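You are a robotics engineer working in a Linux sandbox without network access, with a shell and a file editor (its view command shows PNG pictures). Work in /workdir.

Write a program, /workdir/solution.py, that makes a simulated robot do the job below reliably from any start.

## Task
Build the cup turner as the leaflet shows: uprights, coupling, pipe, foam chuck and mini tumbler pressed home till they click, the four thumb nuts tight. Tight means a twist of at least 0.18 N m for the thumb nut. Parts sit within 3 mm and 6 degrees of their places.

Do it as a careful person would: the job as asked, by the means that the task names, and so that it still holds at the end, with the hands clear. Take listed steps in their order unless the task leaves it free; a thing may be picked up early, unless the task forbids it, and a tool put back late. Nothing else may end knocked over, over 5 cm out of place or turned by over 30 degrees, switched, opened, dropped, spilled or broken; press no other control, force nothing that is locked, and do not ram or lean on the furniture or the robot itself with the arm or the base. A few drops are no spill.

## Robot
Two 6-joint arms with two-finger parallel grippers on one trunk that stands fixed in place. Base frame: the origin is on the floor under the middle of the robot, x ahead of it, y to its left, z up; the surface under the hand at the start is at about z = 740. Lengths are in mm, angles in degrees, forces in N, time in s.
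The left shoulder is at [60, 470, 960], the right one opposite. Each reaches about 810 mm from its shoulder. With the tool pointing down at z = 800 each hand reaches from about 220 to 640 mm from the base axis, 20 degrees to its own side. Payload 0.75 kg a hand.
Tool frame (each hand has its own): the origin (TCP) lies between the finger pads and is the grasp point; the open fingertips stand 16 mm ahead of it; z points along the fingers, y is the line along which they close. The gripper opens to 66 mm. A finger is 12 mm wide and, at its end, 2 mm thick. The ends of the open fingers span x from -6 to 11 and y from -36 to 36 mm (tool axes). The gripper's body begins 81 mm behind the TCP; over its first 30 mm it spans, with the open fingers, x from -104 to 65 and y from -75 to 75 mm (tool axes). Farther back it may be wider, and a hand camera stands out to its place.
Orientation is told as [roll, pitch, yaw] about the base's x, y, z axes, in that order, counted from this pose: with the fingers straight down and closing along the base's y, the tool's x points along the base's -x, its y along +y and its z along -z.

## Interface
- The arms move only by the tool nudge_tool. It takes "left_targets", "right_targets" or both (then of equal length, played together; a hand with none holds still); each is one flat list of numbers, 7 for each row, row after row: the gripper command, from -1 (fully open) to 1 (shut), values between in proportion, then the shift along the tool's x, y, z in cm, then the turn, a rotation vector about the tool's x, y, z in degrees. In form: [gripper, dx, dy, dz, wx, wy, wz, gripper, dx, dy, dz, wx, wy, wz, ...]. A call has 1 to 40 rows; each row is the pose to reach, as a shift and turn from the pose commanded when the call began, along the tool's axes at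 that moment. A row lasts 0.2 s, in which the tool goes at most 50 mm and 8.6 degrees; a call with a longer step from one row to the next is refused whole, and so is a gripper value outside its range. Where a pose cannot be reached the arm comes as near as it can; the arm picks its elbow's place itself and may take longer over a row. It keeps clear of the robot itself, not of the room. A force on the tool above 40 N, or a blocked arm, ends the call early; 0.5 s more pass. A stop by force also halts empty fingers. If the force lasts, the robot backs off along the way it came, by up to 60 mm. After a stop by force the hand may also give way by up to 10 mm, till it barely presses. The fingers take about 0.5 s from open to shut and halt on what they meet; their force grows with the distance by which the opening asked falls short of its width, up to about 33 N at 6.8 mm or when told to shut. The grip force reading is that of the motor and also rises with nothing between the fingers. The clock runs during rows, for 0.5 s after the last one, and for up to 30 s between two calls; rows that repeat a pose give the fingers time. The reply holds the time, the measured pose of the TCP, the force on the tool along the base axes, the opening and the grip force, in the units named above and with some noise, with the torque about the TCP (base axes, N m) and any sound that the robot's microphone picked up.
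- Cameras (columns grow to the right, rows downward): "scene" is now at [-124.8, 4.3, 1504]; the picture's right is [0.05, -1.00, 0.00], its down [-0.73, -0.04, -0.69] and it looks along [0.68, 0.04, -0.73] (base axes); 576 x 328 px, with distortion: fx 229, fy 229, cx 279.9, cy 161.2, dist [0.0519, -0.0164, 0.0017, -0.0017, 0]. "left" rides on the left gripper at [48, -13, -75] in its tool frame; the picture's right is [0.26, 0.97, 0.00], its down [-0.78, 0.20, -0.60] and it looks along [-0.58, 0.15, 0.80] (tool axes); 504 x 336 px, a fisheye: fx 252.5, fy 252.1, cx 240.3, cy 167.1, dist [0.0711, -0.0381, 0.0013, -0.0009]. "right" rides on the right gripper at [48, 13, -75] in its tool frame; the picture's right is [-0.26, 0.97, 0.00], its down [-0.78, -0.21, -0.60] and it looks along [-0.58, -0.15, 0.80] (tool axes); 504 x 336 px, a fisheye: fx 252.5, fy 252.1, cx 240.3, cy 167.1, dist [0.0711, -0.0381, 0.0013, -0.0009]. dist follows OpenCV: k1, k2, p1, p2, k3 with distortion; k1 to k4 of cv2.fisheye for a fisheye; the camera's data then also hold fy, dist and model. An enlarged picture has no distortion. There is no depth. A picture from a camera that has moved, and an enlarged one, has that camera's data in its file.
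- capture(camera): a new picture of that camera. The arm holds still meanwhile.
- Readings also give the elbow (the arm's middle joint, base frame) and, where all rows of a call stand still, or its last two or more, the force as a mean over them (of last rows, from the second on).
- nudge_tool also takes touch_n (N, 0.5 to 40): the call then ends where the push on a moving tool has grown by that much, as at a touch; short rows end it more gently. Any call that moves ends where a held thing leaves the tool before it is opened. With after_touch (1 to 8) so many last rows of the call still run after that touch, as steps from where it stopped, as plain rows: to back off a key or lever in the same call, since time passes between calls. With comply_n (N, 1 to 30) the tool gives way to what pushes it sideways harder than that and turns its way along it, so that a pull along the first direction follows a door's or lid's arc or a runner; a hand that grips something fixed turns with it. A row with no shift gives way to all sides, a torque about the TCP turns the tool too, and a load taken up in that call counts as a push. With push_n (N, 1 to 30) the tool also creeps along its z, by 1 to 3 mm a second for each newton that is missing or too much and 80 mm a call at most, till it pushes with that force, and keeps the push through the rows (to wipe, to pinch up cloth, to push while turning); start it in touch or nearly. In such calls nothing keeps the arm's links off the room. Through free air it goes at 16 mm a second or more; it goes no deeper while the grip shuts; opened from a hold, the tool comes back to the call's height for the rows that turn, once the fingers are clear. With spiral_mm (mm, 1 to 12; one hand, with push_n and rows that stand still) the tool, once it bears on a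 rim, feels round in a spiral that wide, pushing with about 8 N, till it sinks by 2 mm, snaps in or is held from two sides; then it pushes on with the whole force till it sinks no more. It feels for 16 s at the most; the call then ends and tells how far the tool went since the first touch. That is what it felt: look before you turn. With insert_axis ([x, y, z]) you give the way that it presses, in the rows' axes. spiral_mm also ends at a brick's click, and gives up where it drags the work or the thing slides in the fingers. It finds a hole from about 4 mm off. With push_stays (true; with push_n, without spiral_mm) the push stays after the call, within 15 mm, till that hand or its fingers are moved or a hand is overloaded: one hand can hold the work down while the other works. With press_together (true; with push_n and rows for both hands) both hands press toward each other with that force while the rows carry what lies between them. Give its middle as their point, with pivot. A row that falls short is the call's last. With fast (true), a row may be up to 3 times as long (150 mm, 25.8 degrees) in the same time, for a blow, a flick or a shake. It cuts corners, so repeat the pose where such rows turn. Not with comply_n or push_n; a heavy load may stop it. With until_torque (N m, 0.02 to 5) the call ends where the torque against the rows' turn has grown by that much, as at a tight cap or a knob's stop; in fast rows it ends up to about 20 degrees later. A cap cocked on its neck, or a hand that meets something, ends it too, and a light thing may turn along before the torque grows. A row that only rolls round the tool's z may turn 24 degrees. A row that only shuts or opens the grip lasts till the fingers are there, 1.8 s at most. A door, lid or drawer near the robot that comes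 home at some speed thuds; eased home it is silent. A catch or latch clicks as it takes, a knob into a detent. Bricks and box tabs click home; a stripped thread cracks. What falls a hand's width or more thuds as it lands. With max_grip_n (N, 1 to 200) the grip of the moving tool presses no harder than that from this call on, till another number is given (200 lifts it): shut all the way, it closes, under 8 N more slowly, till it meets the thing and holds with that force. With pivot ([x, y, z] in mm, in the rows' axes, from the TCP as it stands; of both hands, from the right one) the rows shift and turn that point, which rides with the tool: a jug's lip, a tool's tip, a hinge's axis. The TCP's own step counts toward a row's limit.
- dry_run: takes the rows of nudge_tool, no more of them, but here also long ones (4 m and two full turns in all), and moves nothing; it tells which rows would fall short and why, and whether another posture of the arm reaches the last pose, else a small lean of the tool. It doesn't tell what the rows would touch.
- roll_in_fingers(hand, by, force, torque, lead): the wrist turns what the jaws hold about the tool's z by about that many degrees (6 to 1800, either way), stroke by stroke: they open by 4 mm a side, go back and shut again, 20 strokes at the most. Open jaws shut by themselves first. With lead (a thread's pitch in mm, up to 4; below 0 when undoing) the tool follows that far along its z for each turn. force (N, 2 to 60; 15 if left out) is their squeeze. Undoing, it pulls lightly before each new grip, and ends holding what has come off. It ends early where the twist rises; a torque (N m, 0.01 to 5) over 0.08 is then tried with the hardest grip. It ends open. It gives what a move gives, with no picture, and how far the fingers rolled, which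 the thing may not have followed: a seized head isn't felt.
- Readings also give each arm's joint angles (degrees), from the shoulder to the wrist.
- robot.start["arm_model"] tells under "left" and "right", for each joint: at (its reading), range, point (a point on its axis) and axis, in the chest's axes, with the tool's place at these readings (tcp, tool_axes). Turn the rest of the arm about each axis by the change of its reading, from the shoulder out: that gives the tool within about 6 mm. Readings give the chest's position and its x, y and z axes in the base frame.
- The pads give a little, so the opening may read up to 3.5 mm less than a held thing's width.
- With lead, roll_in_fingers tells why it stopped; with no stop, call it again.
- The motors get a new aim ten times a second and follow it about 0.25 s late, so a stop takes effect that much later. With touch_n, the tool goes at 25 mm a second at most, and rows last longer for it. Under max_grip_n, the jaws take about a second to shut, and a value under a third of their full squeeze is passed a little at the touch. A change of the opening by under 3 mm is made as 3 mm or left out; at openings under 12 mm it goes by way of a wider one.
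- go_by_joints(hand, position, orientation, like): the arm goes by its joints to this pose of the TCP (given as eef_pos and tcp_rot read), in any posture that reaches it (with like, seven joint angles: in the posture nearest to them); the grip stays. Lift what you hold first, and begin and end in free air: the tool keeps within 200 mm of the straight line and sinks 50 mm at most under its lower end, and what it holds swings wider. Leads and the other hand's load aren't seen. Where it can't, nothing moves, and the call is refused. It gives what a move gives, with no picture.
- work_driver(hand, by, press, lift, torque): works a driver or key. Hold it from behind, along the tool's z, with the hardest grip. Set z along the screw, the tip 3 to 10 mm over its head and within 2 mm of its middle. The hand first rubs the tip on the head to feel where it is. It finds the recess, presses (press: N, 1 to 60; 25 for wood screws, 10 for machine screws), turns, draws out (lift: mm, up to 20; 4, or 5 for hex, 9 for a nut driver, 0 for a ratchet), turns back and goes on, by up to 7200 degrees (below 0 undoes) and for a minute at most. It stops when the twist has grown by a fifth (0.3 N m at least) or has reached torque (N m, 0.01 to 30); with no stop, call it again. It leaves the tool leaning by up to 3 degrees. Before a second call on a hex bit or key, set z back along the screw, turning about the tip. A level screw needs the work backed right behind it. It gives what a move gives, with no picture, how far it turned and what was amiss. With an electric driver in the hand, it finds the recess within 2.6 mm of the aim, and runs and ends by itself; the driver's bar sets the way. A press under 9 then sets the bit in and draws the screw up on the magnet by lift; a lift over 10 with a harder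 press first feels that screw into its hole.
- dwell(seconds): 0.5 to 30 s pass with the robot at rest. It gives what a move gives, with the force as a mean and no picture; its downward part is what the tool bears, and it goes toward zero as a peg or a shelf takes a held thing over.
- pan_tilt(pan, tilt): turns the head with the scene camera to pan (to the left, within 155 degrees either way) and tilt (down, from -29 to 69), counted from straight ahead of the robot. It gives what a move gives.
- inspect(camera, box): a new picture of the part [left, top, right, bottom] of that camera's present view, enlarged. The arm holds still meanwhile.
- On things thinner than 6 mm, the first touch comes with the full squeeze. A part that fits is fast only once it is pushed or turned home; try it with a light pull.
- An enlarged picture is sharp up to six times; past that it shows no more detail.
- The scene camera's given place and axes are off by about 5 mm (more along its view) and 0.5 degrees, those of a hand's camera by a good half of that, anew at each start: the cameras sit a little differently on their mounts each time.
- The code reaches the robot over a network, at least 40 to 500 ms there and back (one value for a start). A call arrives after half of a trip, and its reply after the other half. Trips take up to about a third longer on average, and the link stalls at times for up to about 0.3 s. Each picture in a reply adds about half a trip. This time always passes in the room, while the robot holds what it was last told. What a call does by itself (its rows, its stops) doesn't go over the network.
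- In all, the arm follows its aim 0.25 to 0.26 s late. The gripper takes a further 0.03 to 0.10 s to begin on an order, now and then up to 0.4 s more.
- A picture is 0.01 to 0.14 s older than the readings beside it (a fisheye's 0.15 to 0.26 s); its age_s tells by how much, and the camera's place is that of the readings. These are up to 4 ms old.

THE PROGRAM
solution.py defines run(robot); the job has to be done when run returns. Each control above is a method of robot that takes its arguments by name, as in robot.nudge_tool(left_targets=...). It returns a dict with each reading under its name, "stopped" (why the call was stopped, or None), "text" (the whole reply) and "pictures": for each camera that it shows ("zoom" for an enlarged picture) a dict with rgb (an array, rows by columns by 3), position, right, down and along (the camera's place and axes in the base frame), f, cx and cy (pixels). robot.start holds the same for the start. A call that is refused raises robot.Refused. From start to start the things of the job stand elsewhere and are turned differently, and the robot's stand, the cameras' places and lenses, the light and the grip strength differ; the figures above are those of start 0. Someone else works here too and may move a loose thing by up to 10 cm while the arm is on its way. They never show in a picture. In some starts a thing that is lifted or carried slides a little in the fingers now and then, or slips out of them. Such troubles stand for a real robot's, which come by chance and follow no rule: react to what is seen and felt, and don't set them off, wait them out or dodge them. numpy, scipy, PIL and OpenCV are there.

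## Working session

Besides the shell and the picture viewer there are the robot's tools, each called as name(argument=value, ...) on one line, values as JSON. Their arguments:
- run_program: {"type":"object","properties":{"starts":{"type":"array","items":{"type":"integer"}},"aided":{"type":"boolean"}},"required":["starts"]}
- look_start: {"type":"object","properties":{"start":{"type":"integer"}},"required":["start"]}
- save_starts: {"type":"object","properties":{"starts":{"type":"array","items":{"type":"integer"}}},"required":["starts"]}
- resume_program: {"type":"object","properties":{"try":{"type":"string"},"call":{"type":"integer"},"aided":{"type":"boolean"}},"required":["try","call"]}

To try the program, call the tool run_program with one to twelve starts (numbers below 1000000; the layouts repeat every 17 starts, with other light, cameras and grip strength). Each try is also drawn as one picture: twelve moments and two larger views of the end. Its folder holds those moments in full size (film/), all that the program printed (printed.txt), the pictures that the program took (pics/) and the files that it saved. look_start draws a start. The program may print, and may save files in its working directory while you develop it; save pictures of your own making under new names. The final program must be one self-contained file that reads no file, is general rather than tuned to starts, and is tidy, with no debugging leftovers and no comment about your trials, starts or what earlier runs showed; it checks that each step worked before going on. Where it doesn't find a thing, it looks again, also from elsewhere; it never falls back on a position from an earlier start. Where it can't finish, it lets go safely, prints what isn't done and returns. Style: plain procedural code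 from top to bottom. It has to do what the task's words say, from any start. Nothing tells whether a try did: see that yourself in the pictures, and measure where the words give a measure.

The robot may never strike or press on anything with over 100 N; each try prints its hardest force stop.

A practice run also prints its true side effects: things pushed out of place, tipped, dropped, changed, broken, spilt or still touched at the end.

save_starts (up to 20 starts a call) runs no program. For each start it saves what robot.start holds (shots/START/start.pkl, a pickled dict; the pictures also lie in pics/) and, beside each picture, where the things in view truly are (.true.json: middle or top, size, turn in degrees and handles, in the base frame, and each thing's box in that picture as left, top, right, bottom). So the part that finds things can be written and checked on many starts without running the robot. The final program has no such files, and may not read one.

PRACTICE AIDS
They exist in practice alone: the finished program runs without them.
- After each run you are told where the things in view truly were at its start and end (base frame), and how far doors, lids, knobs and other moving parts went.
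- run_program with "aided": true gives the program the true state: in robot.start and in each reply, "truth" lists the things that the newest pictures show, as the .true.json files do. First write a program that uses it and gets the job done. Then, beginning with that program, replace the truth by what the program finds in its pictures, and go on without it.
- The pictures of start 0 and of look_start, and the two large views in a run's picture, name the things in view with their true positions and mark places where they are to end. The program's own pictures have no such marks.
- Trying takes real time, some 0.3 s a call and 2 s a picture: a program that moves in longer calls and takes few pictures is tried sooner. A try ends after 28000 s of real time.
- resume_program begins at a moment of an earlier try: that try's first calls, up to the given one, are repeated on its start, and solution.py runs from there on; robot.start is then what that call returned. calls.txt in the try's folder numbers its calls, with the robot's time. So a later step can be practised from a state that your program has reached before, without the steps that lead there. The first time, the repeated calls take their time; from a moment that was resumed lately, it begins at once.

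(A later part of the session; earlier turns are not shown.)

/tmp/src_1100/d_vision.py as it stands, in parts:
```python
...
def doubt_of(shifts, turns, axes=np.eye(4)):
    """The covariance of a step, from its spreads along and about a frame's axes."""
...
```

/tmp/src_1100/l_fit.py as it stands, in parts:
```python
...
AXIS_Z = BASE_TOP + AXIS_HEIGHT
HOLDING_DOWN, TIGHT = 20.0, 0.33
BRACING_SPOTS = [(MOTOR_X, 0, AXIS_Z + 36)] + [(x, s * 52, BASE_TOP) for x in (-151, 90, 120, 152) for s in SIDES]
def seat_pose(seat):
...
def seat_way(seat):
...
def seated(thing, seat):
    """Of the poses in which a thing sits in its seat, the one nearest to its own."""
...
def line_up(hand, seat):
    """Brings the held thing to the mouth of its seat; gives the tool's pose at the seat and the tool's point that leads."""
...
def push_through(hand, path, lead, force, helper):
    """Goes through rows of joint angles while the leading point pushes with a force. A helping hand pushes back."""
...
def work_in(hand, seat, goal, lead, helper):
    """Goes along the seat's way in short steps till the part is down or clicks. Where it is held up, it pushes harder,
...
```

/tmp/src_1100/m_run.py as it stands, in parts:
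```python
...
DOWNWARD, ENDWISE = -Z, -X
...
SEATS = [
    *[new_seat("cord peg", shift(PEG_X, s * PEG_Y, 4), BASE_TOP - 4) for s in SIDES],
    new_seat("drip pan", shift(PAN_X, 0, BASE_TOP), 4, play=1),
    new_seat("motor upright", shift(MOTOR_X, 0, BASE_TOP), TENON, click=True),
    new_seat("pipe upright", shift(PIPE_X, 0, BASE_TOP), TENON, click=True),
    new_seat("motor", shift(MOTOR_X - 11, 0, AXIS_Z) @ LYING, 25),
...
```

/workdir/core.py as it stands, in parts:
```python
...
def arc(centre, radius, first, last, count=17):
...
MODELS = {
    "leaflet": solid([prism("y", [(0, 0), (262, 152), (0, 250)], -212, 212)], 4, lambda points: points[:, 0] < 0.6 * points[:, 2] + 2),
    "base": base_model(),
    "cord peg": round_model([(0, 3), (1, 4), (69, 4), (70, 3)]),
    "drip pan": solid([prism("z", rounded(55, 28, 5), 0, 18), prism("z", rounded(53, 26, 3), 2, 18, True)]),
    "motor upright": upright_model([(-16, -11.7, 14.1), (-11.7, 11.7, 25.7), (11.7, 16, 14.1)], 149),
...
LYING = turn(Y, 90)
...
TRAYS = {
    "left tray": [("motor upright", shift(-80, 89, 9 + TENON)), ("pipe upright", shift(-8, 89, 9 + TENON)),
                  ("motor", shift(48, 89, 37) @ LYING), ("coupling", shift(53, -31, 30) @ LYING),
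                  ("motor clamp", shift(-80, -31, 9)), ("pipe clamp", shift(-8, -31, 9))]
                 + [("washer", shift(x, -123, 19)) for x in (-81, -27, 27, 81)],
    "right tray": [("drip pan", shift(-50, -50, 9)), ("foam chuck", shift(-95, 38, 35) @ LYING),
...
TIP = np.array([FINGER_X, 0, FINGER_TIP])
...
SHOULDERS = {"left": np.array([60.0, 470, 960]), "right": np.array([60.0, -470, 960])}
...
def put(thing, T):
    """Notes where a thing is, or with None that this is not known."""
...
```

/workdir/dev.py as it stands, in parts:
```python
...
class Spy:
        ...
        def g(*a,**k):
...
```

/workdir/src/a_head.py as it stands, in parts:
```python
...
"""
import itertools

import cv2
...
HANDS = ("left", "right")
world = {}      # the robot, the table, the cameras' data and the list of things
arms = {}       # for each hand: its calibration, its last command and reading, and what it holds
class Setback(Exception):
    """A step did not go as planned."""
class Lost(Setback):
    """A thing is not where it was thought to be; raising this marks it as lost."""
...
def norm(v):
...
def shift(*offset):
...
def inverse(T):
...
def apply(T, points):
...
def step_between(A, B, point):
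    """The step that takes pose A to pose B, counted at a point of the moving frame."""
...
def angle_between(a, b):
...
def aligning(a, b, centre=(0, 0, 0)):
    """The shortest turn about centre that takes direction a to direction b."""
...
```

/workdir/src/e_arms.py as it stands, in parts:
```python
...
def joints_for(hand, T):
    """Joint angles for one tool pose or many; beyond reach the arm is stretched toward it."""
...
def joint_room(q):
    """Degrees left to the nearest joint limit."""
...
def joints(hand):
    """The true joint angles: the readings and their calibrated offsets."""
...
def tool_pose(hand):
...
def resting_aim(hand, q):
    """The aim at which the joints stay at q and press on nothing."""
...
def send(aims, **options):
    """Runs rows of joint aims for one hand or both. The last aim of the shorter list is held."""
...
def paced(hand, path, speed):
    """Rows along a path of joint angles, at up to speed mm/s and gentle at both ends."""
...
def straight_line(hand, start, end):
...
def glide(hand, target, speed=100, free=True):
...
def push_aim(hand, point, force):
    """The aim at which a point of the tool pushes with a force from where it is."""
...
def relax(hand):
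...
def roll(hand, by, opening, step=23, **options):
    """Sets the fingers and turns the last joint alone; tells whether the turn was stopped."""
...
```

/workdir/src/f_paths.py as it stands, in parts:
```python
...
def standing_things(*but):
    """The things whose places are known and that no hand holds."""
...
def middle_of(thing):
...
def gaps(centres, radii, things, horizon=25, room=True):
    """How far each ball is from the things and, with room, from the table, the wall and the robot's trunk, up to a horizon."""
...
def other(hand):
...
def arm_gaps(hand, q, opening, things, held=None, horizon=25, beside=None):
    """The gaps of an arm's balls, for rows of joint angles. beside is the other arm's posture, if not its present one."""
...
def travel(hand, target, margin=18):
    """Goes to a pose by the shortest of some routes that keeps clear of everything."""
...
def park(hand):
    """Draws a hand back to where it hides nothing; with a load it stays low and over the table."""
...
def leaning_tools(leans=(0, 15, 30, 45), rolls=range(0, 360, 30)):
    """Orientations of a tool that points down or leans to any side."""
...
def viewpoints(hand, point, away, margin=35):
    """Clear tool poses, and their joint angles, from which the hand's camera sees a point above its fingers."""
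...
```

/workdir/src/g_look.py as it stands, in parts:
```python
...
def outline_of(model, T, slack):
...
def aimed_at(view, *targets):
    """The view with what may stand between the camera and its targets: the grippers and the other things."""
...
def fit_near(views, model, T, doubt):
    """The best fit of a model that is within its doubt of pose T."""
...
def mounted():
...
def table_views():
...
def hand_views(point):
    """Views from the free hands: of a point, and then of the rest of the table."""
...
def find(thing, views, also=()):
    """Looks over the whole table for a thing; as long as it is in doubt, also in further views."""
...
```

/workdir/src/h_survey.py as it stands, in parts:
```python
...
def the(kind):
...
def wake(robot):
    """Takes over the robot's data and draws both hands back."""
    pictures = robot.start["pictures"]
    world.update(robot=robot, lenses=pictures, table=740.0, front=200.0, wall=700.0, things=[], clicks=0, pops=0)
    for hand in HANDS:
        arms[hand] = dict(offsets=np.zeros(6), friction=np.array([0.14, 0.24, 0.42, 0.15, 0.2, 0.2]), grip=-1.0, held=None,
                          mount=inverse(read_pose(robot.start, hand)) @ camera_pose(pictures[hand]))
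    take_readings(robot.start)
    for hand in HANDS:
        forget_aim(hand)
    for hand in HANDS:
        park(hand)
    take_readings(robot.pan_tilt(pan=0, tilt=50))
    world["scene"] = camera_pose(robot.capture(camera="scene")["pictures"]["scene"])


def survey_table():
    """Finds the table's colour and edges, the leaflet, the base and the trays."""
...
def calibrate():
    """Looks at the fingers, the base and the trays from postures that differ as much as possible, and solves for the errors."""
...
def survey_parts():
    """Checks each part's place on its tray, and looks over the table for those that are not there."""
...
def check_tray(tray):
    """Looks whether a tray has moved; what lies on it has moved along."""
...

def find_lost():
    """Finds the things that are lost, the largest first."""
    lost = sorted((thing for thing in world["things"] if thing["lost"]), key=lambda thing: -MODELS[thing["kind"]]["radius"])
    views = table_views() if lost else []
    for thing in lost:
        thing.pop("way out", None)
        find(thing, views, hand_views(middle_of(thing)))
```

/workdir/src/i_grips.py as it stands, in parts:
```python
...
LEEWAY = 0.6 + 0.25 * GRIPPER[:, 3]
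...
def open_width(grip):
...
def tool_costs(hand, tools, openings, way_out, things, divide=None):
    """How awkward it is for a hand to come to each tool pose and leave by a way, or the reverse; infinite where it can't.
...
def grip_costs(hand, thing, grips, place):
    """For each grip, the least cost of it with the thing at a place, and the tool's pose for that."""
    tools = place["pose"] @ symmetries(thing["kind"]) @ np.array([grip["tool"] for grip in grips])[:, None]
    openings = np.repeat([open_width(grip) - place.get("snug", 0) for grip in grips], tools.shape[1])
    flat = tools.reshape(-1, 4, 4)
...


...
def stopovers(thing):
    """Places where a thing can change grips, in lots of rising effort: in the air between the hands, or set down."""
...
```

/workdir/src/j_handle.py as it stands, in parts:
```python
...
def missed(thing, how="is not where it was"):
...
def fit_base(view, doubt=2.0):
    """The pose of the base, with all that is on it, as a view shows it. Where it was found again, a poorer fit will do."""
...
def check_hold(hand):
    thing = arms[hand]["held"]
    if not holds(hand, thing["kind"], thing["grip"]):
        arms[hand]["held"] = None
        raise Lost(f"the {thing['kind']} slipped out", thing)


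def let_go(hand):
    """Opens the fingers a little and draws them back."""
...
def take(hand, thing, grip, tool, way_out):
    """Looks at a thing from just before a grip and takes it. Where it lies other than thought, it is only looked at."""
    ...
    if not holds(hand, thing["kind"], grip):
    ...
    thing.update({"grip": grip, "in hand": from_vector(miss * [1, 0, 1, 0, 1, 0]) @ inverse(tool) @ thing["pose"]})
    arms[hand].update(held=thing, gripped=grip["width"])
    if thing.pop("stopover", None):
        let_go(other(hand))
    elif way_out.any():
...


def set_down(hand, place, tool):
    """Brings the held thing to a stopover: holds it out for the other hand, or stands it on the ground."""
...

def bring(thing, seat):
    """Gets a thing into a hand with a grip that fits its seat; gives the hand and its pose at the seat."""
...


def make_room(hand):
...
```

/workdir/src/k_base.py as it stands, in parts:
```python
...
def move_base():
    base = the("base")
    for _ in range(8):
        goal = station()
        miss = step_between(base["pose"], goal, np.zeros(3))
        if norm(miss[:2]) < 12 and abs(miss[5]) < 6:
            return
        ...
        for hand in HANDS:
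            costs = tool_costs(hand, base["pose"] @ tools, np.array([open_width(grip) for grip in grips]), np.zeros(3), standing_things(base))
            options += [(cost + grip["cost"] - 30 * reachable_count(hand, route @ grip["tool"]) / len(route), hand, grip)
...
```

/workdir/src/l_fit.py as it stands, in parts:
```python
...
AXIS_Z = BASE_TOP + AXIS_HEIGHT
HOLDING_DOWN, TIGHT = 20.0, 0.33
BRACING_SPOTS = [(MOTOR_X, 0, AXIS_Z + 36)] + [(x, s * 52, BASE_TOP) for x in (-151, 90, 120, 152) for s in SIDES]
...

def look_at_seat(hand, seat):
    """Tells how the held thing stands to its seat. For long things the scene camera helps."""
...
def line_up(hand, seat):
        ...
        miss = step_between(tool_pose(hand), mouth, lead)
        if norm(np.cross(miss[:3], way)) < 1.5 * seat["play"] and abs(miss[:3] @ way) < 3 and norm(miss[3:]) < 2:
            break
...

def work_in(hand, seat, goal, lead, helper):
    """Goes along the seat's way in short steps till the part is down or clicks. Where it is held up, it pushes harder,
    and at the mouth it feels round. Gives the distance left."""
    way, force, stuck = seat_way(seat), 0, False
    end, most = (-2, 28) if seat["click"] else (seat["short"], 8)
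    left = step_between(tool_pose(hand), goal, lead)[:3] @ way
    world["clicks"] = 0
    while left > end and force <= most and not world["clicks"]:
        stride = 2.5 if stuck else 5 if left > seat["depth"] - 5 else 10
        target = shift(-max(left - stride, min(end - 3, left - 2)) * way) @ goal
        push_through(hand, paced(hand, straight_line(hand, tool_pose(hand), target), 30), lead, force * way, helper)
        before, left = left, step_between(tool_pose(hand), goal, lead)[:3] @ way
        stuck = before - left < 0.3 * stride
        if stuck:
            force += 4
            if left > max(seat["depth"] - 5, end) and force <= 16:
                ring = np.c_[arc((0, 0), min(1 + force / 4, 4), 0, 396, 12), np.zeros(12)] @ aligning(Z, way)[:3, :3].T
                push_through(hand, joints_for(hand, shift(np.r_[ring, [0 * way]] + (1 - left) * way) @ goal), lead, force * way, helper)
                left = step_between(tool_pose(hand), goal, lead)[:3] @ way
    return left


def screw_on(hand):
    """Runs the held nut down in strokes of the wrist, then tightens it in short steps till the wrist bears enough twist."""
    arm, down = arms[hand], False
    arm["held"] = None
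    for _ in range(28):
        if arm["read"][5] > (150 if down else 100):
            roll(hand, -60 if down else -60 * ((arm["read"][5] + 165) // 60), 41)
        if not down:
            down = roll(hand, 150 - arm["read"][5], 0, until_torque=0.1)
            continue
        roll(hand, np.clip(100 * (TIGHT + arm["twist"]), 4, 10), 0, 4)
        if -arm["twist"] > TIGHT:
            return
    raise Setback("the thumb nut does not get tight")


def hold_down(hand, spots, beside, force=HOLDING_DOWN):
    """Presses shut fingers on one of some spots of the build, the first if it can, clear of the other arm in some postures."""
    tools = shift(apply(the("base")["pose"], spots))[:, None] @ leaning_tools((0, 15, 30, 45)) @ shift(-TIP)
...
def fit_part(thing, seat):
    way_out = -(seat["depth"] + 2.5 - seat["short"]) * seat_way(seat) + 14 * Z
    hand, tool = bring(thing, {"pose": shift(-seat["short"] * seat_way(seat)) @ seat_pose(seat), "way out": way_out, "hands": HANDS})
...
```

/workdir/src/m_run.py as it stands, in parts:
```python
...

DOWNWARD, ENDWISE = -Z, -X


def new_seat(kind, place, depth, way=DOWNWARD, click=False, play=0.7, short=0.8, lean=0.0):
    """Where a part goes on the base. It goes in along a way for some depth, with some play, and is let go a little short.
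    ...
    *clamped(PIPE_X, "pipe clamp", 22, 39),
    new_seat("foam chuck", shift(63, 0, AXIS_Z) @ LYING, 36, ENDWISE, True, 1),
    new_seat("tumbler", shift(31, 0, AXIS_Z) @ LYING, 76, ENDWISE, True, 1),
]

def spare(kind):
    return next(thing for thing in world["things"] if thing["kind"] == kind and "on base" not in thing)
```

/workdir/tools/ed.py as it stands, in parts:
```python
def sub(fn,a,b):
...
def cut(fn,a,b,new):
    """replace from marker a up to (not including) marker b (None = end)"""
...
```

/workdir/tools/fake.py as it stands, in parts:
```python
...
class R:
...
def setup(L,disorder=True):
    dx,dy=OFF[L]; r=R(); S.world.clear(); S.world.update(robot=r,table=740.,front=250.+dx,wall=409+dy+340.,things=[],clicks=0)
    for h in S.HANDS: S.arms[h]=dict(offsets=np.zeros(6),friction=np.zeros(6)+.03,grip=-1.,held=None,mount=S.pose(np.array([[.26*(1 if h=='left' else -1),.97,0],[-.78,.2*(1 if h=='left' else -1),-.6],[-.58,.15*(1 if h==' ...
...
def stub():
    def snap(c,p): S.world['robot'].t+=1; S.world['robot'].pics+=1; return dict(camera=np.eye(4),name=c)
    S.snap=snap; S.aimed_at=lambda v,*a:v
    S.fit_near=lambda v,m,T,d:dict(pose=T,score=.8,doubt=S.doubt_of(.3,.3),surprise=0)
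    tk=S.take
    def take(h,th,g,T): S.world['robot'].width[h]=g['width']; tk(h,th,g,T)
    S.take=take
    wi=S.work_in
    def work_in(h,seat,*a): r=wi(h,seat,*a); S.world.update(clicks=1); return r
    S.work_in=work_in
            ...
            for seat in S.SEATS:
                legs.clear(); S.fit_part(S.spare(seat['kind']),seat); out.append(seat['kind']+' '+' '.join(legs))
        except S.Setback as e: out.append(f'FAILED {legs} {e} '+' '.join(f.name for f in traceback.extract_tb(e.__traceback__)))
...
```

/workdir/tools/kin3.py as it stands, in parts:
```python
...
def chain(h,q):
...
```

```bash
cd /workdir; cat > /tmp/e3.py <<'EOF'
from ed import *
sub('src/i_grips.py','open_width(grip) - place.get("snug", 0) for','open_width(grip) for')
cut('src/h_survey.py','def find_lost():',None,'''def find_lost():
    """Looks for the things that are lost, the largest first. Those that aren't found stay lost."""
    lost = sorted((thing for thing in world["things"] if thing["lost"]), key=lambda thing: -MODELS[thing["kind"]]["radius"])
    views = table_views() if lost else []
    for thing in lost:
        thing.pop("way out", None)
        with contextlib.suppress(Lost):
            find(thing, views, hand_views(middle_of(thing)))
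        for hand in HANDS:
            park(hand)
''')
sub('src/a_head.py','import itertools\n','import contextlib\nimport itertools\n')
sub('src/l_fit.py','''def look_at_seat(hand, seat):''','''def way_out_of(seat):
    return -(seat["depth"] + 2.5 - seat["short"]) * seat_way(seat) + 14 * Z * (seat["way"] is DOWNWARD or 0.5)


def entered(thing, seat):
    """Whether a thing is past the mouth of its seat."""
    miss, way = step_between(thing["pose"], seated(thing, seat), np.zeros(3)), seat_way(seat)
    return -8 < miss[:3] @ way < seat["depth"] - 1 and norm(np.cross(miss[:3], way)) < 4 and norm(miss[3:]) < 10


def clicks_owed():
    """How many of the push fits on the base have not clicked, or have popped out since."""
    return sum(part["seat"]["click"] for part in mounted()) - world["clicks"] + world["pops"]


def look_at_seat(hand, seat):''')
sub('src/l_fit.py',''' + 14 * Z * (seat["way"] is DOWNWARD or 0.5)''',''' + 14 * Z''')
sub('src/l_fit.py','''    thing = arms[hand]["held"]
    for _ in range(4):
        check_hold(hand)
        look_at_seat(hand, seat)
''','''    thing = arms[hand]["held"]
    inside, taken = entered(thing, seat), thing["in hand"]
    for _ in range(4):
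        check_hold(hand)
        look_at_seat(hand, seat)
''')
sub('src/l_fit.py','''        if norm(np.cross(miss[:3], way)) < 1.5''','''        slid = norm(step_between(taken, thing["in hand"], MODELS[thing["kind"]]["middle"]) * [1, 1, 1, 0.6, 0.6, 0.6]) > 5
        if slid and np.isinf(tool_costs(hand, goal[None], np.array([open_width(thing["grip"])]), way_out_of(seat), standing_things())[0]):
            raise Setback(f"the {thing['kind']} has slid in the fingers")
        if inside or norm(np.cross(miss[:3], way)) < 1.5''')
cut('src/l_fit.py','def work_in(',None,'''def work_in(hand, seat, goal, lead, helper):
    """Goes along the seat's way in short steps till the part is down or clicks. Where it is held up, it pushes harder,
    and at the mouth it feels round. Gives the distance left."""
    way, force, stuck, held = seat_way(seat), 0, False, arms[hand]["held"]
    end, most = (-8, 28) if seat["click"] else (seat["short"], 8)
    left = step_between(tool_pose(hand), goal, lead)[:3] @ way
    while left > end and force <= most and -arms[hand]["force"] @ way < 33 and clicks_owed() > -bool(held):
        stride = 2.5 if stuck else 10 if 13 < left < seat["depth"] - 5 and force <= 4 else 5
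        target = shift(-max(left - stride, min(end - 3, left - 2)) * way) @ goal
        push_through(hand, paced(hand, straight_line(hand, tool_pose(hand), target), 30), lead, force * way, helper)
        before, left = left, step_between(tool_pose(hand), goal, lead)[:3] @ way
        stuck = before - left < 0.3 * stride
        force += 4 * stuck
        if stuck and held and left > max(seat["depth"] - 5, end) and force <= 16:
            ring = np.c_[arc((0, 0), min(1 + force / 4, 4), 0, 396, 12), np.zeros(12)] @ aligning(Z, way)[:3, :3].T
            push_through(hand, joints_for(hand, shift(np.r_[ring, [0 * way]] + (1 - left) * way) @ goal), lead, force * way, helper)
            left = step_between(tool_pose(hand), goal, lead)[:3] @ way
    send({hand: [resting_aim(hand, joints(hand))] * 2 for hand in (hand, helper or hand)})
    return left


def screw_on(hand):
    """Runs the gripped nut down in strokes of the wrist, then tightens it in short steps till the wrist bears enough twist."""
    arm = arms[hand]
    down = arm["read"][5] < 130 and roll(hand, 20, 0, 6, until_torque=0.1)
    for _ in range(28):
        if arm["read"][5] > (150 if down else 100):
            roll(hand, -60 if down else -60 * ((arm["read"][5] + 165) // 60), 41)
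        if not down:
            down = roll(hand, 150 - arm["read"][5], 0, until_torque=0.1)
            continue
        roll(hand, np.clip(100 * (TIGHT + arm["twist"]), 4, 10), 0, 4)
        if -arm["twist"] > TIGHT:
            return
    raise Setback("the thumb nut does not get tight")


def poise(hand, spots, way, beside):
    """Brings shut fingers before one of some spots of the build, the first if it can, clear of the other arm in some postures.
    Gives the tool's pose with its tip on the spot."""
    tools = shift(apply(the("base")["pose"], spots))[:, None] @ leaning_tools() @ shift(-TIP)
    costs = (np.minimum(np.arange(len(spots)), 1)[:, None] + angle_between(tools[..., :3, 2], -Z) / 30).ravel()
    tools = tools.reshape(-1, 4, 4)
    q = joints_for(hand, shift(-7 * way) @ tools)
    k = np.flatnonzero(np.minimum(joint_room(q), joint_room(joints_for(hand, shift(-20 * way) @ tools))) > 4)
    room = np.min([(arm_gaps(hand, q[k], 0, standing_things(), None, 25, posture) / np.r_[LEEWAY, [8] * 7]).min(1, initial=3)
                   for posture in beside], 0) if len(k) else [0]
    if max(room) < 0.9:
        raise Setback(f"the {hand} hand finds no place to press on")
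    tool = tools[k[np.argmin(costs[k] + np.abs(q[k] - joints(hand)).max(1) / 200 + 6 / np.maximum(room, 1e-3))]]
    arms[hand]["grip"] = 0.95
    travel(hand, shift(-20 * way) @ tool)
    return tool


def hold_down(hand, beside):
    glide(hand, shift(-2 * Z) @ poise(hand, BRACING_SPOTS, -Z, beside), 30, False)
    for share in (0.4, 1):
        send({hand: [push_aim(hand, TIP, -share * HOLDING_DOWN * Z)] * 2})


def nearer_hand(point):
    return min(HANDS, key=lambda hand: norm((point - SHOULDERS[hand])[:2]))


def press_home(seat):
    """Presses with the fingertips on what stands out farthest over a push fit."""
    way, spots = seat_way(seat), []
    for aside in (0 * Y, 31 * Y, -31 * Y) if seat["way"] is DOWNWARD else (0 * Z, 9 * Z):
        line = seat["place"][:3, 3] + aside - np.outer(np.arange(260, 0, -0.5), seat["way"])
        spots.append(line[np.argmax(gaps(apply(the("base")["pose"], line), 0, mounted(), 2, False) < 0)])
    hand = nearer_hand(apply(the("base")["pose"], spots[0]))
    helper = other(hand) if seat["way"] is ENDWISE else None
    make_room(hand)
    tool = poise(hand, spots, way, [joints(other(hand))])
    if helper:
        hold_down(helper, [joints(hand), joints_for(hand, tool)])
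    work_in(hand, dict(seat, depth=0), shift(apply(inverse(seat_pose(seat)), [0, 0, 0]) * 0 + 6 * way) @ tool, TIP, helper)
    glide(hand, shift(-20 * way) @ tool, 50)
    if helper:
        glide(helper, shift(30 * Z) @ tool_pose(helper))


def attach(thing, T):
    thing["on base"] = inverse(the("base")["pose"]) @ T
    put(the("base"), the("base")["pose"])


def fit_part(thing, seat):
    """Brings a thing into its seat and lets go; a nut is screwed tight first."""
    hand, tool = bring(thing, {"pose": shift(-seat["short"] * seat_way(seat)) @ seat_pose(seat), "way out": way_out_of(seat)})
    before = shift(way_out_of(seat)) @ tool
    if not entered(thing, seat):
        travel(hand, before)
    helper = other(hand) if seat["way"] is ENDWISE else None
    if helper:
        hold_down(helper, joints_for(hand, np.array([tool, before])))
    goal, lead = line_up(hand, seat)
    left = work_in(hand, seat, goal, lead, helper)
    check_hold(hand)
    clicked = clicks_owed() < 0
    if not clicked and left > max(seat["short"] + 5, 0.4 * seat["depth"]):
        glide(hand, shift(-(seat["depth"] + 6) * seat_way(seat)) @ goal, 40)
        raise Setback(f"the {thing['kind']} did not go in")
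    arms[hand]["held"] = None
    thing.update(seat=seat, slack=thing["kind"] == "thumb nut")
    attach(thing, shift(-max(left, 3) * seat_way(seat) * (seat["click"] and not clicked)) @ seated(thing, seat))
    if thing["slack"]:
        screw_on(hand)
        thing["slack"] = False
    let_go(hand)
    if helper:
        glide(helper, shift(30 * Z) @ tool_pose(helper))


def look_in_seat(thing, seat):
    """Fits a thing that was let go in its seat: from where the hand is and, if it isn't seen there, from two more sides."""
    model, way, sights, best = MODELS[thing["kind"]], seat_way(seat), [], dict(NO_FIT, pose=thing["pose"])
    hand = min(HANDS, key=lambda hand: norm(tool_pose(hand)[:3, 3] - middle_of(thing)))
    for again in range(3):
        if again or norm(tool_pose(hand)[:3, 3] - middle_of(thing)) > model["radius"] + 90:
            hand = nearer_hand(middle_of(thing))
            make_room(hand)
            T, q = viewpoints(hand, middle_of(thing), 170 + model["radius"], 25)
            along = (T @ arms[hand]["mount"])[:, :3, 2]
            novelty = np.min([np.minimum(angle_between(along, sight), 40) for sight in [way, *sights]], 0)
            travel(hand, T[np.argmax(novelty - np.abs(q - joints(hand)).max(1) / 10)])
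        view = snap(hand, outline_of(model, thing["pose"], 40))
        sights.append(view["camera"][:3, 2])
        put(the("base"), fit_base(view))
        doubt = doubt_of((0.7, 0.7, 2.5), (2, 2, 20 if thing["kind"] == "thumb nut" else 2), aligning(Z, way))
        fit = fit_near([aimed_at(view, thing)], model, seated(thing, seat), doubt)
        miss = step_between(seated(thing, seat), fit["pose"], model["middle"])
        if fit["score"] > 0.27 and miss[:3] @ way > -2.6 and norm(np.cross(miss[:3], way)) < 2.6 and norm(miss[3:]) < 5:
            return dict(fit, pose=shift(-(miss[:3] @ way) * way) @ fit["pose"], sits=True)
        best = max(best, fit, key=merit)
    return dict(best, sits=False)


def spare(seat):
    """The part for a seat: the one that is there or in a hand already, else the one that has given the least trouble."""
    parts = [thing for thing in world["things"] if thing["kind"] == seat["kind"] and thing.get("seat", seat) is seat]
    return min(parts, key=lambda part: ("seat" not in part, all(arm["held"] is not part for arm in arms.values()), part["lost"], len(part["misses"])))


def mount(seat):
    """Fits the part of a seat and checks it. If it is not home, it is left to be taken again."""
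    thing = spare(seat)
    for needed in (thing, the("base")):
        if needed["lost"]:
            raise Setback(f"the {needed['kind']} was not found")
    if "on base" not in thing:
        fit_part(thing, seat)
    for push_fit in [seat] * seat["click"] + [part["seat"] for part in mounted() if part["seat"]["click"]][:3]:
        if clicks_owed() > 0:
            press_home(push_fit)
    if seat["click"] and clicks_owed() <= 0:
        attach(thing, seated(thing, seat))
        return
    fit = look_in_seat(thing, seat)
    if fit["sits"] and not seat["click"] and not thing["slack"]:
        attach(thing, fit["pose"])
        return
    del thing["on base"]
    threaded = thing["kind"] == "thumb nut" and entered(dict(thing, pose=fit["pose"]), seat)
    thing.update({"pose": fit["pose"], "doubt": doubt_of(2, 2), "way out": -(seat["depth"] + 6) * seat_way(seat) * (not threaded)})
    raise Setback(f"the {thing['kind']} is not home") if fit["score"] > 0.27 else missed(thing)
''')
sub('src/l_fit.py','''shift(apply(inverse(seat_pose(seat)), [0, 0, 0]) * 0 + 6 * way) @ tool''','''shift(min(seat["depth"] / 3, 12) * way) @ tool''')
sub('src/l_fit.py','''HOLDING_DOWN, TIGHT''','''DOWNWARD, ENDWISE = -Z, -X
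HOLDING_DOWN, TIGHT''')
sub('src/m_run.py','''DOWNWARD, ENDWISE = -Z, -X


''','')
sub('src/m_run.py','''shift(63, 0, AXIS_Z) @ LYING, 36,''','''shift(68.5, 0, AXIS_Z) @ LYING, 30,''')
sub('src/m_run.py','''shift(31, 0, AXIS_Z) @ LYING, 76,''','''shift(35.5, 0, AXIS_Z) @ LYING, 77,''')
cut('src/m_run.py','def spare(kind):',None,'''def survey():
    world["things"].clear()
    survey_table()
    calibrate()
    survey_parts()


def draw_back(hand):
    """Takes the strain off an arm. Unless it has a part in its fingers, it lets go and leaves what it is close to."""
    arm = arms[hand]
    relax(hand)
    if arm["held"] and arm["held"]["kind"] != "base":
        with contextlib.suppress(Lost):
            check_hold(hand)
            return
    if arm["held"] or arm["squeeze"] > 8 and arm["opening"] > 4:
        let_go(hand)
    elif arm_gaps(hand, joints(hand)[None], arm["opening"], standing_things()).min() < 8:
        glide(hand, tool_pose(hand) @ shift(0, 0, -25), 60)


def regroup():
    """After a setback: frees the hands and looks for what is lost."""
    for hand in HANDS:
        with contextlib.suppress(Setback):
            draw_back(hand)
    if any(thing["lost"] for thing in world["things"]) or not any(arm["held"] for arm in arms.values()):
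        for hand in HANDS:
            park(hand)
    if any(thing["lost"] for thing in world["things"]) and len(world["table shade"]) > 2:
        for kind in TRAYS:
            check_tray(the(kind))
        find_lost()


def persist(step, *arguments, tries=8):
    for attempt in range(tries):
        try:
            if attempt:
                regroup()
            return step(*arguments)
        except Setback as setback:
            print(f"Setback: {setback}.")
    raise Setback(f"it failed {tries} times")


def run(robot):
    undone = list(SEATS)
    try:
        wake(robot)
        persist(survey, tries=3)
        persist(move_base)
        while undone:
            persist(mount, undone[0])
            undone.pop(0)
    except (Setback, robot.Refused) as reason:
        print(f"Giving up, as {reason}.")
    for step, hand in itertools.product((draw_back, put_away, park), HANDS):
        with contextlib.suppress(Setback, robot.Refused):
            step(hand)
    if undone or clicks_owed() > 0:
        print("Not done:", ", ".join(seat["kind"] for seat in undone) or "a push fit has not clicked")
    else:
        print("The cup turner is built.")
''')
sub('src/j_handle.py','''def bring(thing, seat):''','''def put_away(hand):
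    """Sets down what a hand holds, wherever there is room for it."""
    thing = arms[hand]["held"]
    for place in itertools.chain.from_iterable(stopovers(thing)) if thing else ():
        (cost,), (tool,) = grip_costs(hand, thing, [dict(thing["grip"], tool=inverse(thing["in hand"]))], place)
        if np.isfinite(cost) and "divide" not in place:
            thing.pop("stopover", None)
            set_down(hand, place, tool)
            return


def bring(thing, seat):''')
sub('src/j_handle.py','''        arms[hand]["held"] = None
        raise Lost(f"the {thing['kind']} slipped out", thing)''','''        arms[hand]["held"] = None
        thing.pop("stopover", None)
        raise Lost(f"the {thing['kind']} slipped out", thing)''')
sub('src/j_handle.py','''    arms[hand].update(held=thing, gripped=grip["width"])
''','''    arms[hand].update(held=thing, gripped=grip["width"])
    thing.pop("seat", None)
''')
sub('src/k_base.py','''    base = the("base")
    for _ in range(8):
''','''    base = the("base")
    if base["lost"]:
        raise Setback("the base was not found")
    for _ in range(8):
''')
sub('src/h_survey.py','''grip=-1.0, held=None,''','''grip=-1.0, held=None, gripped=56,''')
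sub('src/h_survey.py','''things=[], clicks=0, pops=0)''','''things=[], clicks=0, pops=0)
    world["table shade"] = {}''')
# dev tools
sub('tools/fake.py','things=[],clicks=0)','things=[],clicks=0,pops=0)')
sub('tools/fake.py','''    def work_in(h,seat,*a): r=wi(h,seat,*a); S.world.update(clicks=1); return r''','''    def work_in(h,seat,*a): r=wi(h,dict(seat,click=False),*a); S.world['clicks']+=seat['click']; return r''')
sub('tools/fake.py','''def take(h,th,g,T): S.world['robot'].width[h]=g['width']; tk(h,th,g,T)''','''def take(h,th,g,*a): S.world['robot'].width[h]=g['width']; tk(h,th,g,*a)''')
sub('tools/fake.py','''S.fit_part(S.spare(seat['kind']),seat)''','''S.mount(seat)''')
sub('tools/fake.py','''return dict(camera=np.eye(4),name=c)''','''return dict(camera=np.eye(4),name=c)
    S.search=lambda v,th,*a:dict(pose=th['pose'],score=.8,doubt=S.doubt_of(.3,.3),surprise=0)''')
EOF
PYTHONPATH=/tmp python /tmp/e3.py; ./build.sh; (python tools/fake.py 0 1 2 3 4 5 6 7 8 > /tmp/f1.txt 2>&1 &  python tools/fake.py 9 10 11 12 13 14 15 16 > /tmp/f2.txt 2>&1; wait); cat /tmp/f1.txt /tmp/f2.txt
```

```text
0 t 1146 calls 357 pics 96 cpu 46 base [304.  52.] 20s | cord peg R<30 R>seat30 | cord peg R<15 R>seat15 | drip pan R<0 R>seat0 | motor upright L<0 L>seat0 | pipe upright L<0 L>seat0 | motor L<0 L>seat0 | motor clamp L<0 L>seat0 | washer L<0 L>seat0 | washer L<0 L>seat0 | thumb nut R<9 R>stop45 L<0 L>seat0 | thumb nut R<45 R>stop45 L<0 L>seat0 | coupling L<0 L>seat0 | pipe R<21 R>seat21 | pipe clamp L<0 L>seat0 | washer L<0 L>seat0 | washer L<0 L>seat0 | thumb nut R<45 R>stop45 L<0 L>seat0 | thumb nut R<0 R>seat0 | foam chuck R<0 R>seat0 | tumbler R<0 R>seat0
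1 t 1141 calls 357 pics 96 cpu 54 base [316.  40.] 21s | cord peg R<30 R>seat30 | cord peg R<15 R>seat15 | drip pan R<0 R>seat0 | motor upright L<0 L>seat0 | pipe upright L<0 L>seat0 | motor L<0 L>seat0 | motor clamp L<0 L>seat0 | washer L<0 L>seat0 | washer L<0 L>seat0 | thumb nut R<45 R>stop45 L<0 L>seat0 | thumb nut R<45 R>stop45 L<0 L>seat0 | coupling L<0 L>seat0 | pipe R<21 R>seat21 | pipe clamp L<0 L>seat0 | washer L<0 L>seat0 | washer L<0 L>seat0 | thumb nut R<45 R>stop45 L<0 L>seat0 | thumb nut R<0 R>seat0 | foam chuck R<0 R>seat0 | tumbler R<0 R>seat0
2 t 1143 calls 357 pics 96 cpu 51 base [305.  34.] 22s | cord peg R<30 R>seat30 | cord peg R<15 R>seat15 | drip pan R<0 R>seat0 | motor upright L<0 L>seat0 | pipe upright L<0 L>seat0 | motor L<0 L>seat0 | motor clamp L<0 L>seat0 | washer L<0 L>seat0 | washer L<0 L>seat0 | thumb nut R<45 R>stop45 L<0 L>seat0 | thumb nut R<45 R>stop45 L<0 L>seat0 | coupling L<0 L>seat0 | pipe R<21 R>seat21 | pipe clamp L<0 L>seat0 | washer L<0 L>seat0 | washer L<0 L>seat0 | thumb nut R<45 R>stop45 L<0 L>seat0 | thumb nut R<0 R>seat0 | foam chuck R<0 R>seat0 | tumbler R<0 R>seat0
3 t 1138 calls 356 pics 96 cpu 42 base [316.  40.] 22s | cord peg R<30 R>seat30 | cord peg R<15 R>seat15 | drip pan R<0 R>seat0 | motor upright L<0 L>seat0 | pipe upright L<0 L>seat0 | motor L<0 L>seat0 | motor clamp L<0 L>seat0 | washer L<0 L>seat0 | washer L<0 L>seat0 | thumb nut R<24 R>stop45 L<0 L>seat0 | thumb nut R<45 R>stop45 L<0 L>seat0 | coupling L<0 L>seat0 | pipe R<21 R>seat21 | pipe clamp L<0 L>seat0 | washer L<0 L>seat0 | washer L<0 L>seat0 | thumb nut R<45 R>stop45 L<0 L>seat0 | thumb nut R<0 R>seat0 | foam chuck R<0 R>seat0 | tumbler R<0 R>seat0
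4 t 1239 calls 396 pics 104 cpu 46 base [362.  34.] 50s | cord peg R<30 R>seat30 | cord peg R<15 R>seat15 | drip pan R<0 R>seat0 | motor upright L<0 L>seat0 | pipe upright L<0 L>seat0 | motor L<15 L>seat0 | motor clamp L<0 L>seat0 | washer L<0 L>seat0 | washer L<0 L>seat0 | thumb nut R<0 R>stop0 L<30 L>stop30 L<0 L>seat0 | thumb nut R<0 R>stop0 L<30 L>stop30 L<0 L>seat0 | coupling L<0 L>seat0 | pipe R<21 R>seat21 | pipe clamp L<0 L>seat0 | washer L<0 L>seat0 | washer L<15 L>seat15 | thumb nut R<0 R>stop0 L<30 L>stop30 L<0 L>seat0 | thumb nut R<0 R>seat0 | foam chuck R<0 R>seat0 | tumbler R<0 R>seat0
5 t 1224 calls 387 pics 102 cpu 63 base [416. 124.] 19s | cord peg R<0 R>air90 L<air90 L>seat0 | cord peg R<60 R>seat60 | drip pan R<15 R>seat15 | motor upright L<0 L>seat0 | pipe upright L<15 L>seat15 | motor L<15 L>seat0 | motor clamp L<0 L>seat0 | washer L<0 L>seat0 | washer L<0 L>seat0 | thumb nut R<0 R>stop0 L<0 L>seat0 | thumb nut R<0 R>stop0 L<0 L>seat0 | coupling L<0 L>seat0 | pipe R<21 R>air15 L<air15 L>seat15 | pipe clamp L<0 L>seat0 | washer L<0 L>seat0 | washer L<0 L>seat0 | thumb nut R<0 R>stop0 L<0 L>seat0 | thumb nut R<0 R>stop0 L<0 L>seat0 | foam chuck R<15 R>seat30 | tumbler R<21 R>seat21
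6 t 1144 calls 357 pics 96 cpu 38 base [316.  40.] 22s | cord peg R<30 R>seat30 | cord peg R<15 R>seat15 | drip pan R<0 R>seat0 | motor upright L<0 L>seat0 | pipe upright L<0 L>seat0 | motor L<0 L>seat0 | motor clamp L<0 L>seat0 | washer L<0 L>seat0 | washer L<0 L>seat0 | thumb nut R<45 R>stop45 L<0 L>seat0 | thumb nut R<45 R>stop45 L<0 L>seat0 | coupling L<0 L>seat0 | pipe R<21 R>seat21 | pipe clamp L<0 L>seat0 | washer L<0 L>seat0 | washer L<0 L>seat0 | thumb nut R<45 R>stop45 L<0 L>seat0 | thumb nut R<0 R>seat0 | foam chuck R<0 R>seat0 | tumbler R<0 R>seat0
7 t 408 calls 165 pics 50 cpu 25 base [416. -68.] 39s | cord peg R<15 R>seat15 | cord peg R<0 R>seat0 | drip pan R<0 R>seat0 | motor upright L<0 L>stop0 L<45 L>stop45 L<0 L>seat0 | pipe upright L<30 L>seat30 | motor L<15 L>seat0 | motor clamp L<0 L>seat0 | washer L<0 L>seat0 | washer L<0 L>seat0 | FAILED [] no grip on the thumb nut leads to its place <module> mount fit_part bring plan plan
8 t 1319 calls 427 pics 110 cpu 75 base [366.  76.] 22s | cord peg R<45 R>seat45 | cord peg R<30 R>seat30 | drip pan R<0 R>seat0 | motor upright L<30 L>stop60 L<0 L>seat0 | pipe upright L<0 L>seat0 | motor L<0 L>seat0 | motor clamp L<0 L>seat0 | washer L<0 L>seat0 | washer L<0 L>seat0 | thumb nut R<0 R>stop0 L<15 L>stop15 L<0 L>seat0 | thumb nut R<0 R>stop0 L<15 L>stop15 L<0 L>seat0 | coupling L<0 L>seat0 | pipe R<45 R>air47 L<air0 L>seat0 | pipe clamp L<0 L>seat0 | washer L<0 L>seat0 | washer L<0 L>seat0 | thumb nut R<0 R>stop0 L<15 L>stop15 L<0 L>seat0 | thumb nut R<0 R>stop0 L<15 L>stop15 L<0 L>seat0 | foam chuck R<0 R>seat0 | tumbler R<0 R>seat0
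9 t 1143 calls 357 pics 96 cpu 50 base [316.  40.] 20s | cord peg R<30 R>seat30 | cord peg R<15 R>seat15 | drip pan R<0 R>seat0 | motor upright L<0 L>seat0 | pipe upright L<0 L>seat0 | motor L<0 L>seat0 | motor clamp L<0 L>seat0 | washer L<0 L>seat0 | washer L<0 L>seat0 | thumb nut R<9 R>stop45 L<0 L>seat0 | thumb nut R<45 R>stop45 L<0 L>seat0 | coupling L<0 L>seat0 | pipe R<21 R>seat21 | pipe clamp L<0 L>seat0 | washer L<0 L>seat0 | washer L<0 L>seat0 | thumb nut R<45 R>stop45 L<0 L>seat0 | thumb nut R<0 R>seat0 | foam chuck R<0 R>seat0 | tumbler R<0 R>seat0
10 t 1165 calls 367 pics 98 cpu 57 base [316.  40.] 24s | cord peg R<30 R>seat30 | cord peg R<15 R>seat15 | drip pan R<0 R>seat0 | motor upright L<0 L>seat0 | pipe upright L<0 L>seat0 | motor L<0 L>seat0 | motor clamp L<0 L>seat0 | washer L<0 L>seat0 | washer L<0 L>seat0 | thumb nut R<41 R>stop15 L<15 L>stop15 L<0 L>seat0 | thumb nut R<45 R>stop45 L<0 L>seat0 | coupling L<0 L>seat0 | pipe R<21 R>seat21 | pipe clamp L<0 L>seat0 | washer L<0 L>seat0 | washer L<0 L>seat0 | thumb nut R<45 R>stop45 L<0 L>seat0 | thumb nut R<0 R>seat0 | foam chuck R<0 R>seat0 | tumbler R<0 R>seat0
11 t 1227 calls 387 pics 102 cpu 71 base [416. 124.] 22s | cord peg R<0 R>air90 L<air90 L>seat0 | cord peg R<60 R>seat60 | drip pan R<15 R>seat15 | motor upright L<0 L>seat0 | pipe upright L<15 L>seat15 | motor L<15 L>seat0 | motor clamp L<0 L>seat0 | washer L<0 L>seat0 | washer L<0 L>seat0 | thumb nut R<0 R>stop0 L<0 L>seat0 | thumb nut R<0 R>stop0 L<0 L>seat0 | coupling L<0 L>seat0 | pipe R<21 R>air15 L<air15 L>seat15 | pipe clamp L<0 L>seat0 | washer L<0 L>seat0 | washer L<0 L>seat0 | thumb nut R<0 R>stop0 L<0 L>seat0 | thumb nut R<0 R>stop0 L<0 L>seat0 | foam chuck R<15 R>seat30 | tumbler R<21 R>seat21
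12 t 1282 calls 409 pics 106 cpu 52 base [366.  70.] 19s | cord peg R<45 R>seat45 | cord peg R<30 R>seat30 | drip pan R<0 R>seat0 | motor upright L<0 L>seat0 | pipe upright L<0 L>seat0 | motor L<15 L>seat0 | motor clamp L<0 L>seat0 | washer L<0 L>seat0 | washer L<0 L>seat0 | thumb nut R<31 R>stop30 L<15 L>stop15 L<0 L>seat0 | thumb nut R<0 R>stop0 L<15 L>stop15 L<0 L>seat0 | coupling L<0 L>seat0 | pipe R<33 R>seat30 | pipe clamp L<0 L>seat0 | washer L<0 L>seat0 | washer L<15 L>seat15 | thumb nut R<0 R>stop0 L<15 L>stop15 L<0 L>seat0 | thumb nut R<0 R>stop0 L<15 L>stop15 L<0 L>seat0 | foam chuck R<0 R>seat0 | tumbler R<0 R>seat0
13 t 160 calls 54 pics 14 cpu 35 base [466. 172.] 23s | cord peg R<0 R>air90 L<air90 L>seat0 | cord peg R<0 R>air90 L<air90 L>seat0 | FAILED [] no grip on the drip pan leads to its place <module> mount fit_part bring plan plan
14 t 766 calls 252 pics 72 cpu 40 base [366. -92.] 20s | cord peg R<0 R>seat0 | cord peg R<0 R>seat0 | drip pan R<0 R>seat0 | motor upright L<45 L>seat45 | pipe upright L<30 L>seat30 | motor L<15 L>seat0 | motor clamp L<0 L>seat0 | washer L<0 L>seat0 | washer L<0 L>seat0 | thumb nut R<30 R>stop30 L<30 L>stop30 L<0 L>seat0 | thumb nut R<0 R>seat0 | coupling L<0 L>seat0 | pipe R<15 R>seat15 | pipe clamp L<30 L>stop60 L<45 L>seat45 | FAILED [] no grip on the washer leads to its place <module> mount fit_part bring plan plan
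15 t 467 calls 163 pics 50 cpu 21 base [316.  40.] 21s | cord peg R<30 R>seat30 | cord peg R<15 R>seat15 | drip pan R<0 R>seat0 | motor upright L<0 L>seat0 | pipe upright L<0 L>seat0 | motor L<0 L>seat0 | motor clamp L<0 L>seat0 | washer L<0 L>seat0 | washer L<0 L>seat0 | thumb nut R<45 R>stop45 L<0 L>seat0 | FAILED [] no grip on the thumb nut leads to its place <module> mount fit_part bring plan plan
16 t 1208 calls 387 pics 102 cpu 46 base [366.  28.] 19s | cord peg R<30 R>seat30 | cord peg R<15 R>seat15 | drip pan R<0 R>seat0 | motor upright L<0 L>seat0 | pipe upright L<0 L>seat0 | motor L<15 L>seat0 | motor clamp L<0 L>seat0 | washer L<0 L>seat0 | washer L<0 L>seat0 | thumb nut R<41 R>stop15 L<30 L>stop30 L<0 L>seat0 | thumb nut R<0 R>stop0 L<30 L>stop30 L<0 L>seat0 | coupling L<0 L>seat0 | pipe R<21 R>seat21 | pipe clamp L<0 L>seat0 | washer L<0 L>seat0 | washer L<15 L>seat15 | thumb nut R<0 R>stop0 L<30 L>stop30 L<0 L>seat0 | thumb nut R<0 R>seat0 | foam chuck R<0 R>seat0 | tumbler R<0 R>seat0
```

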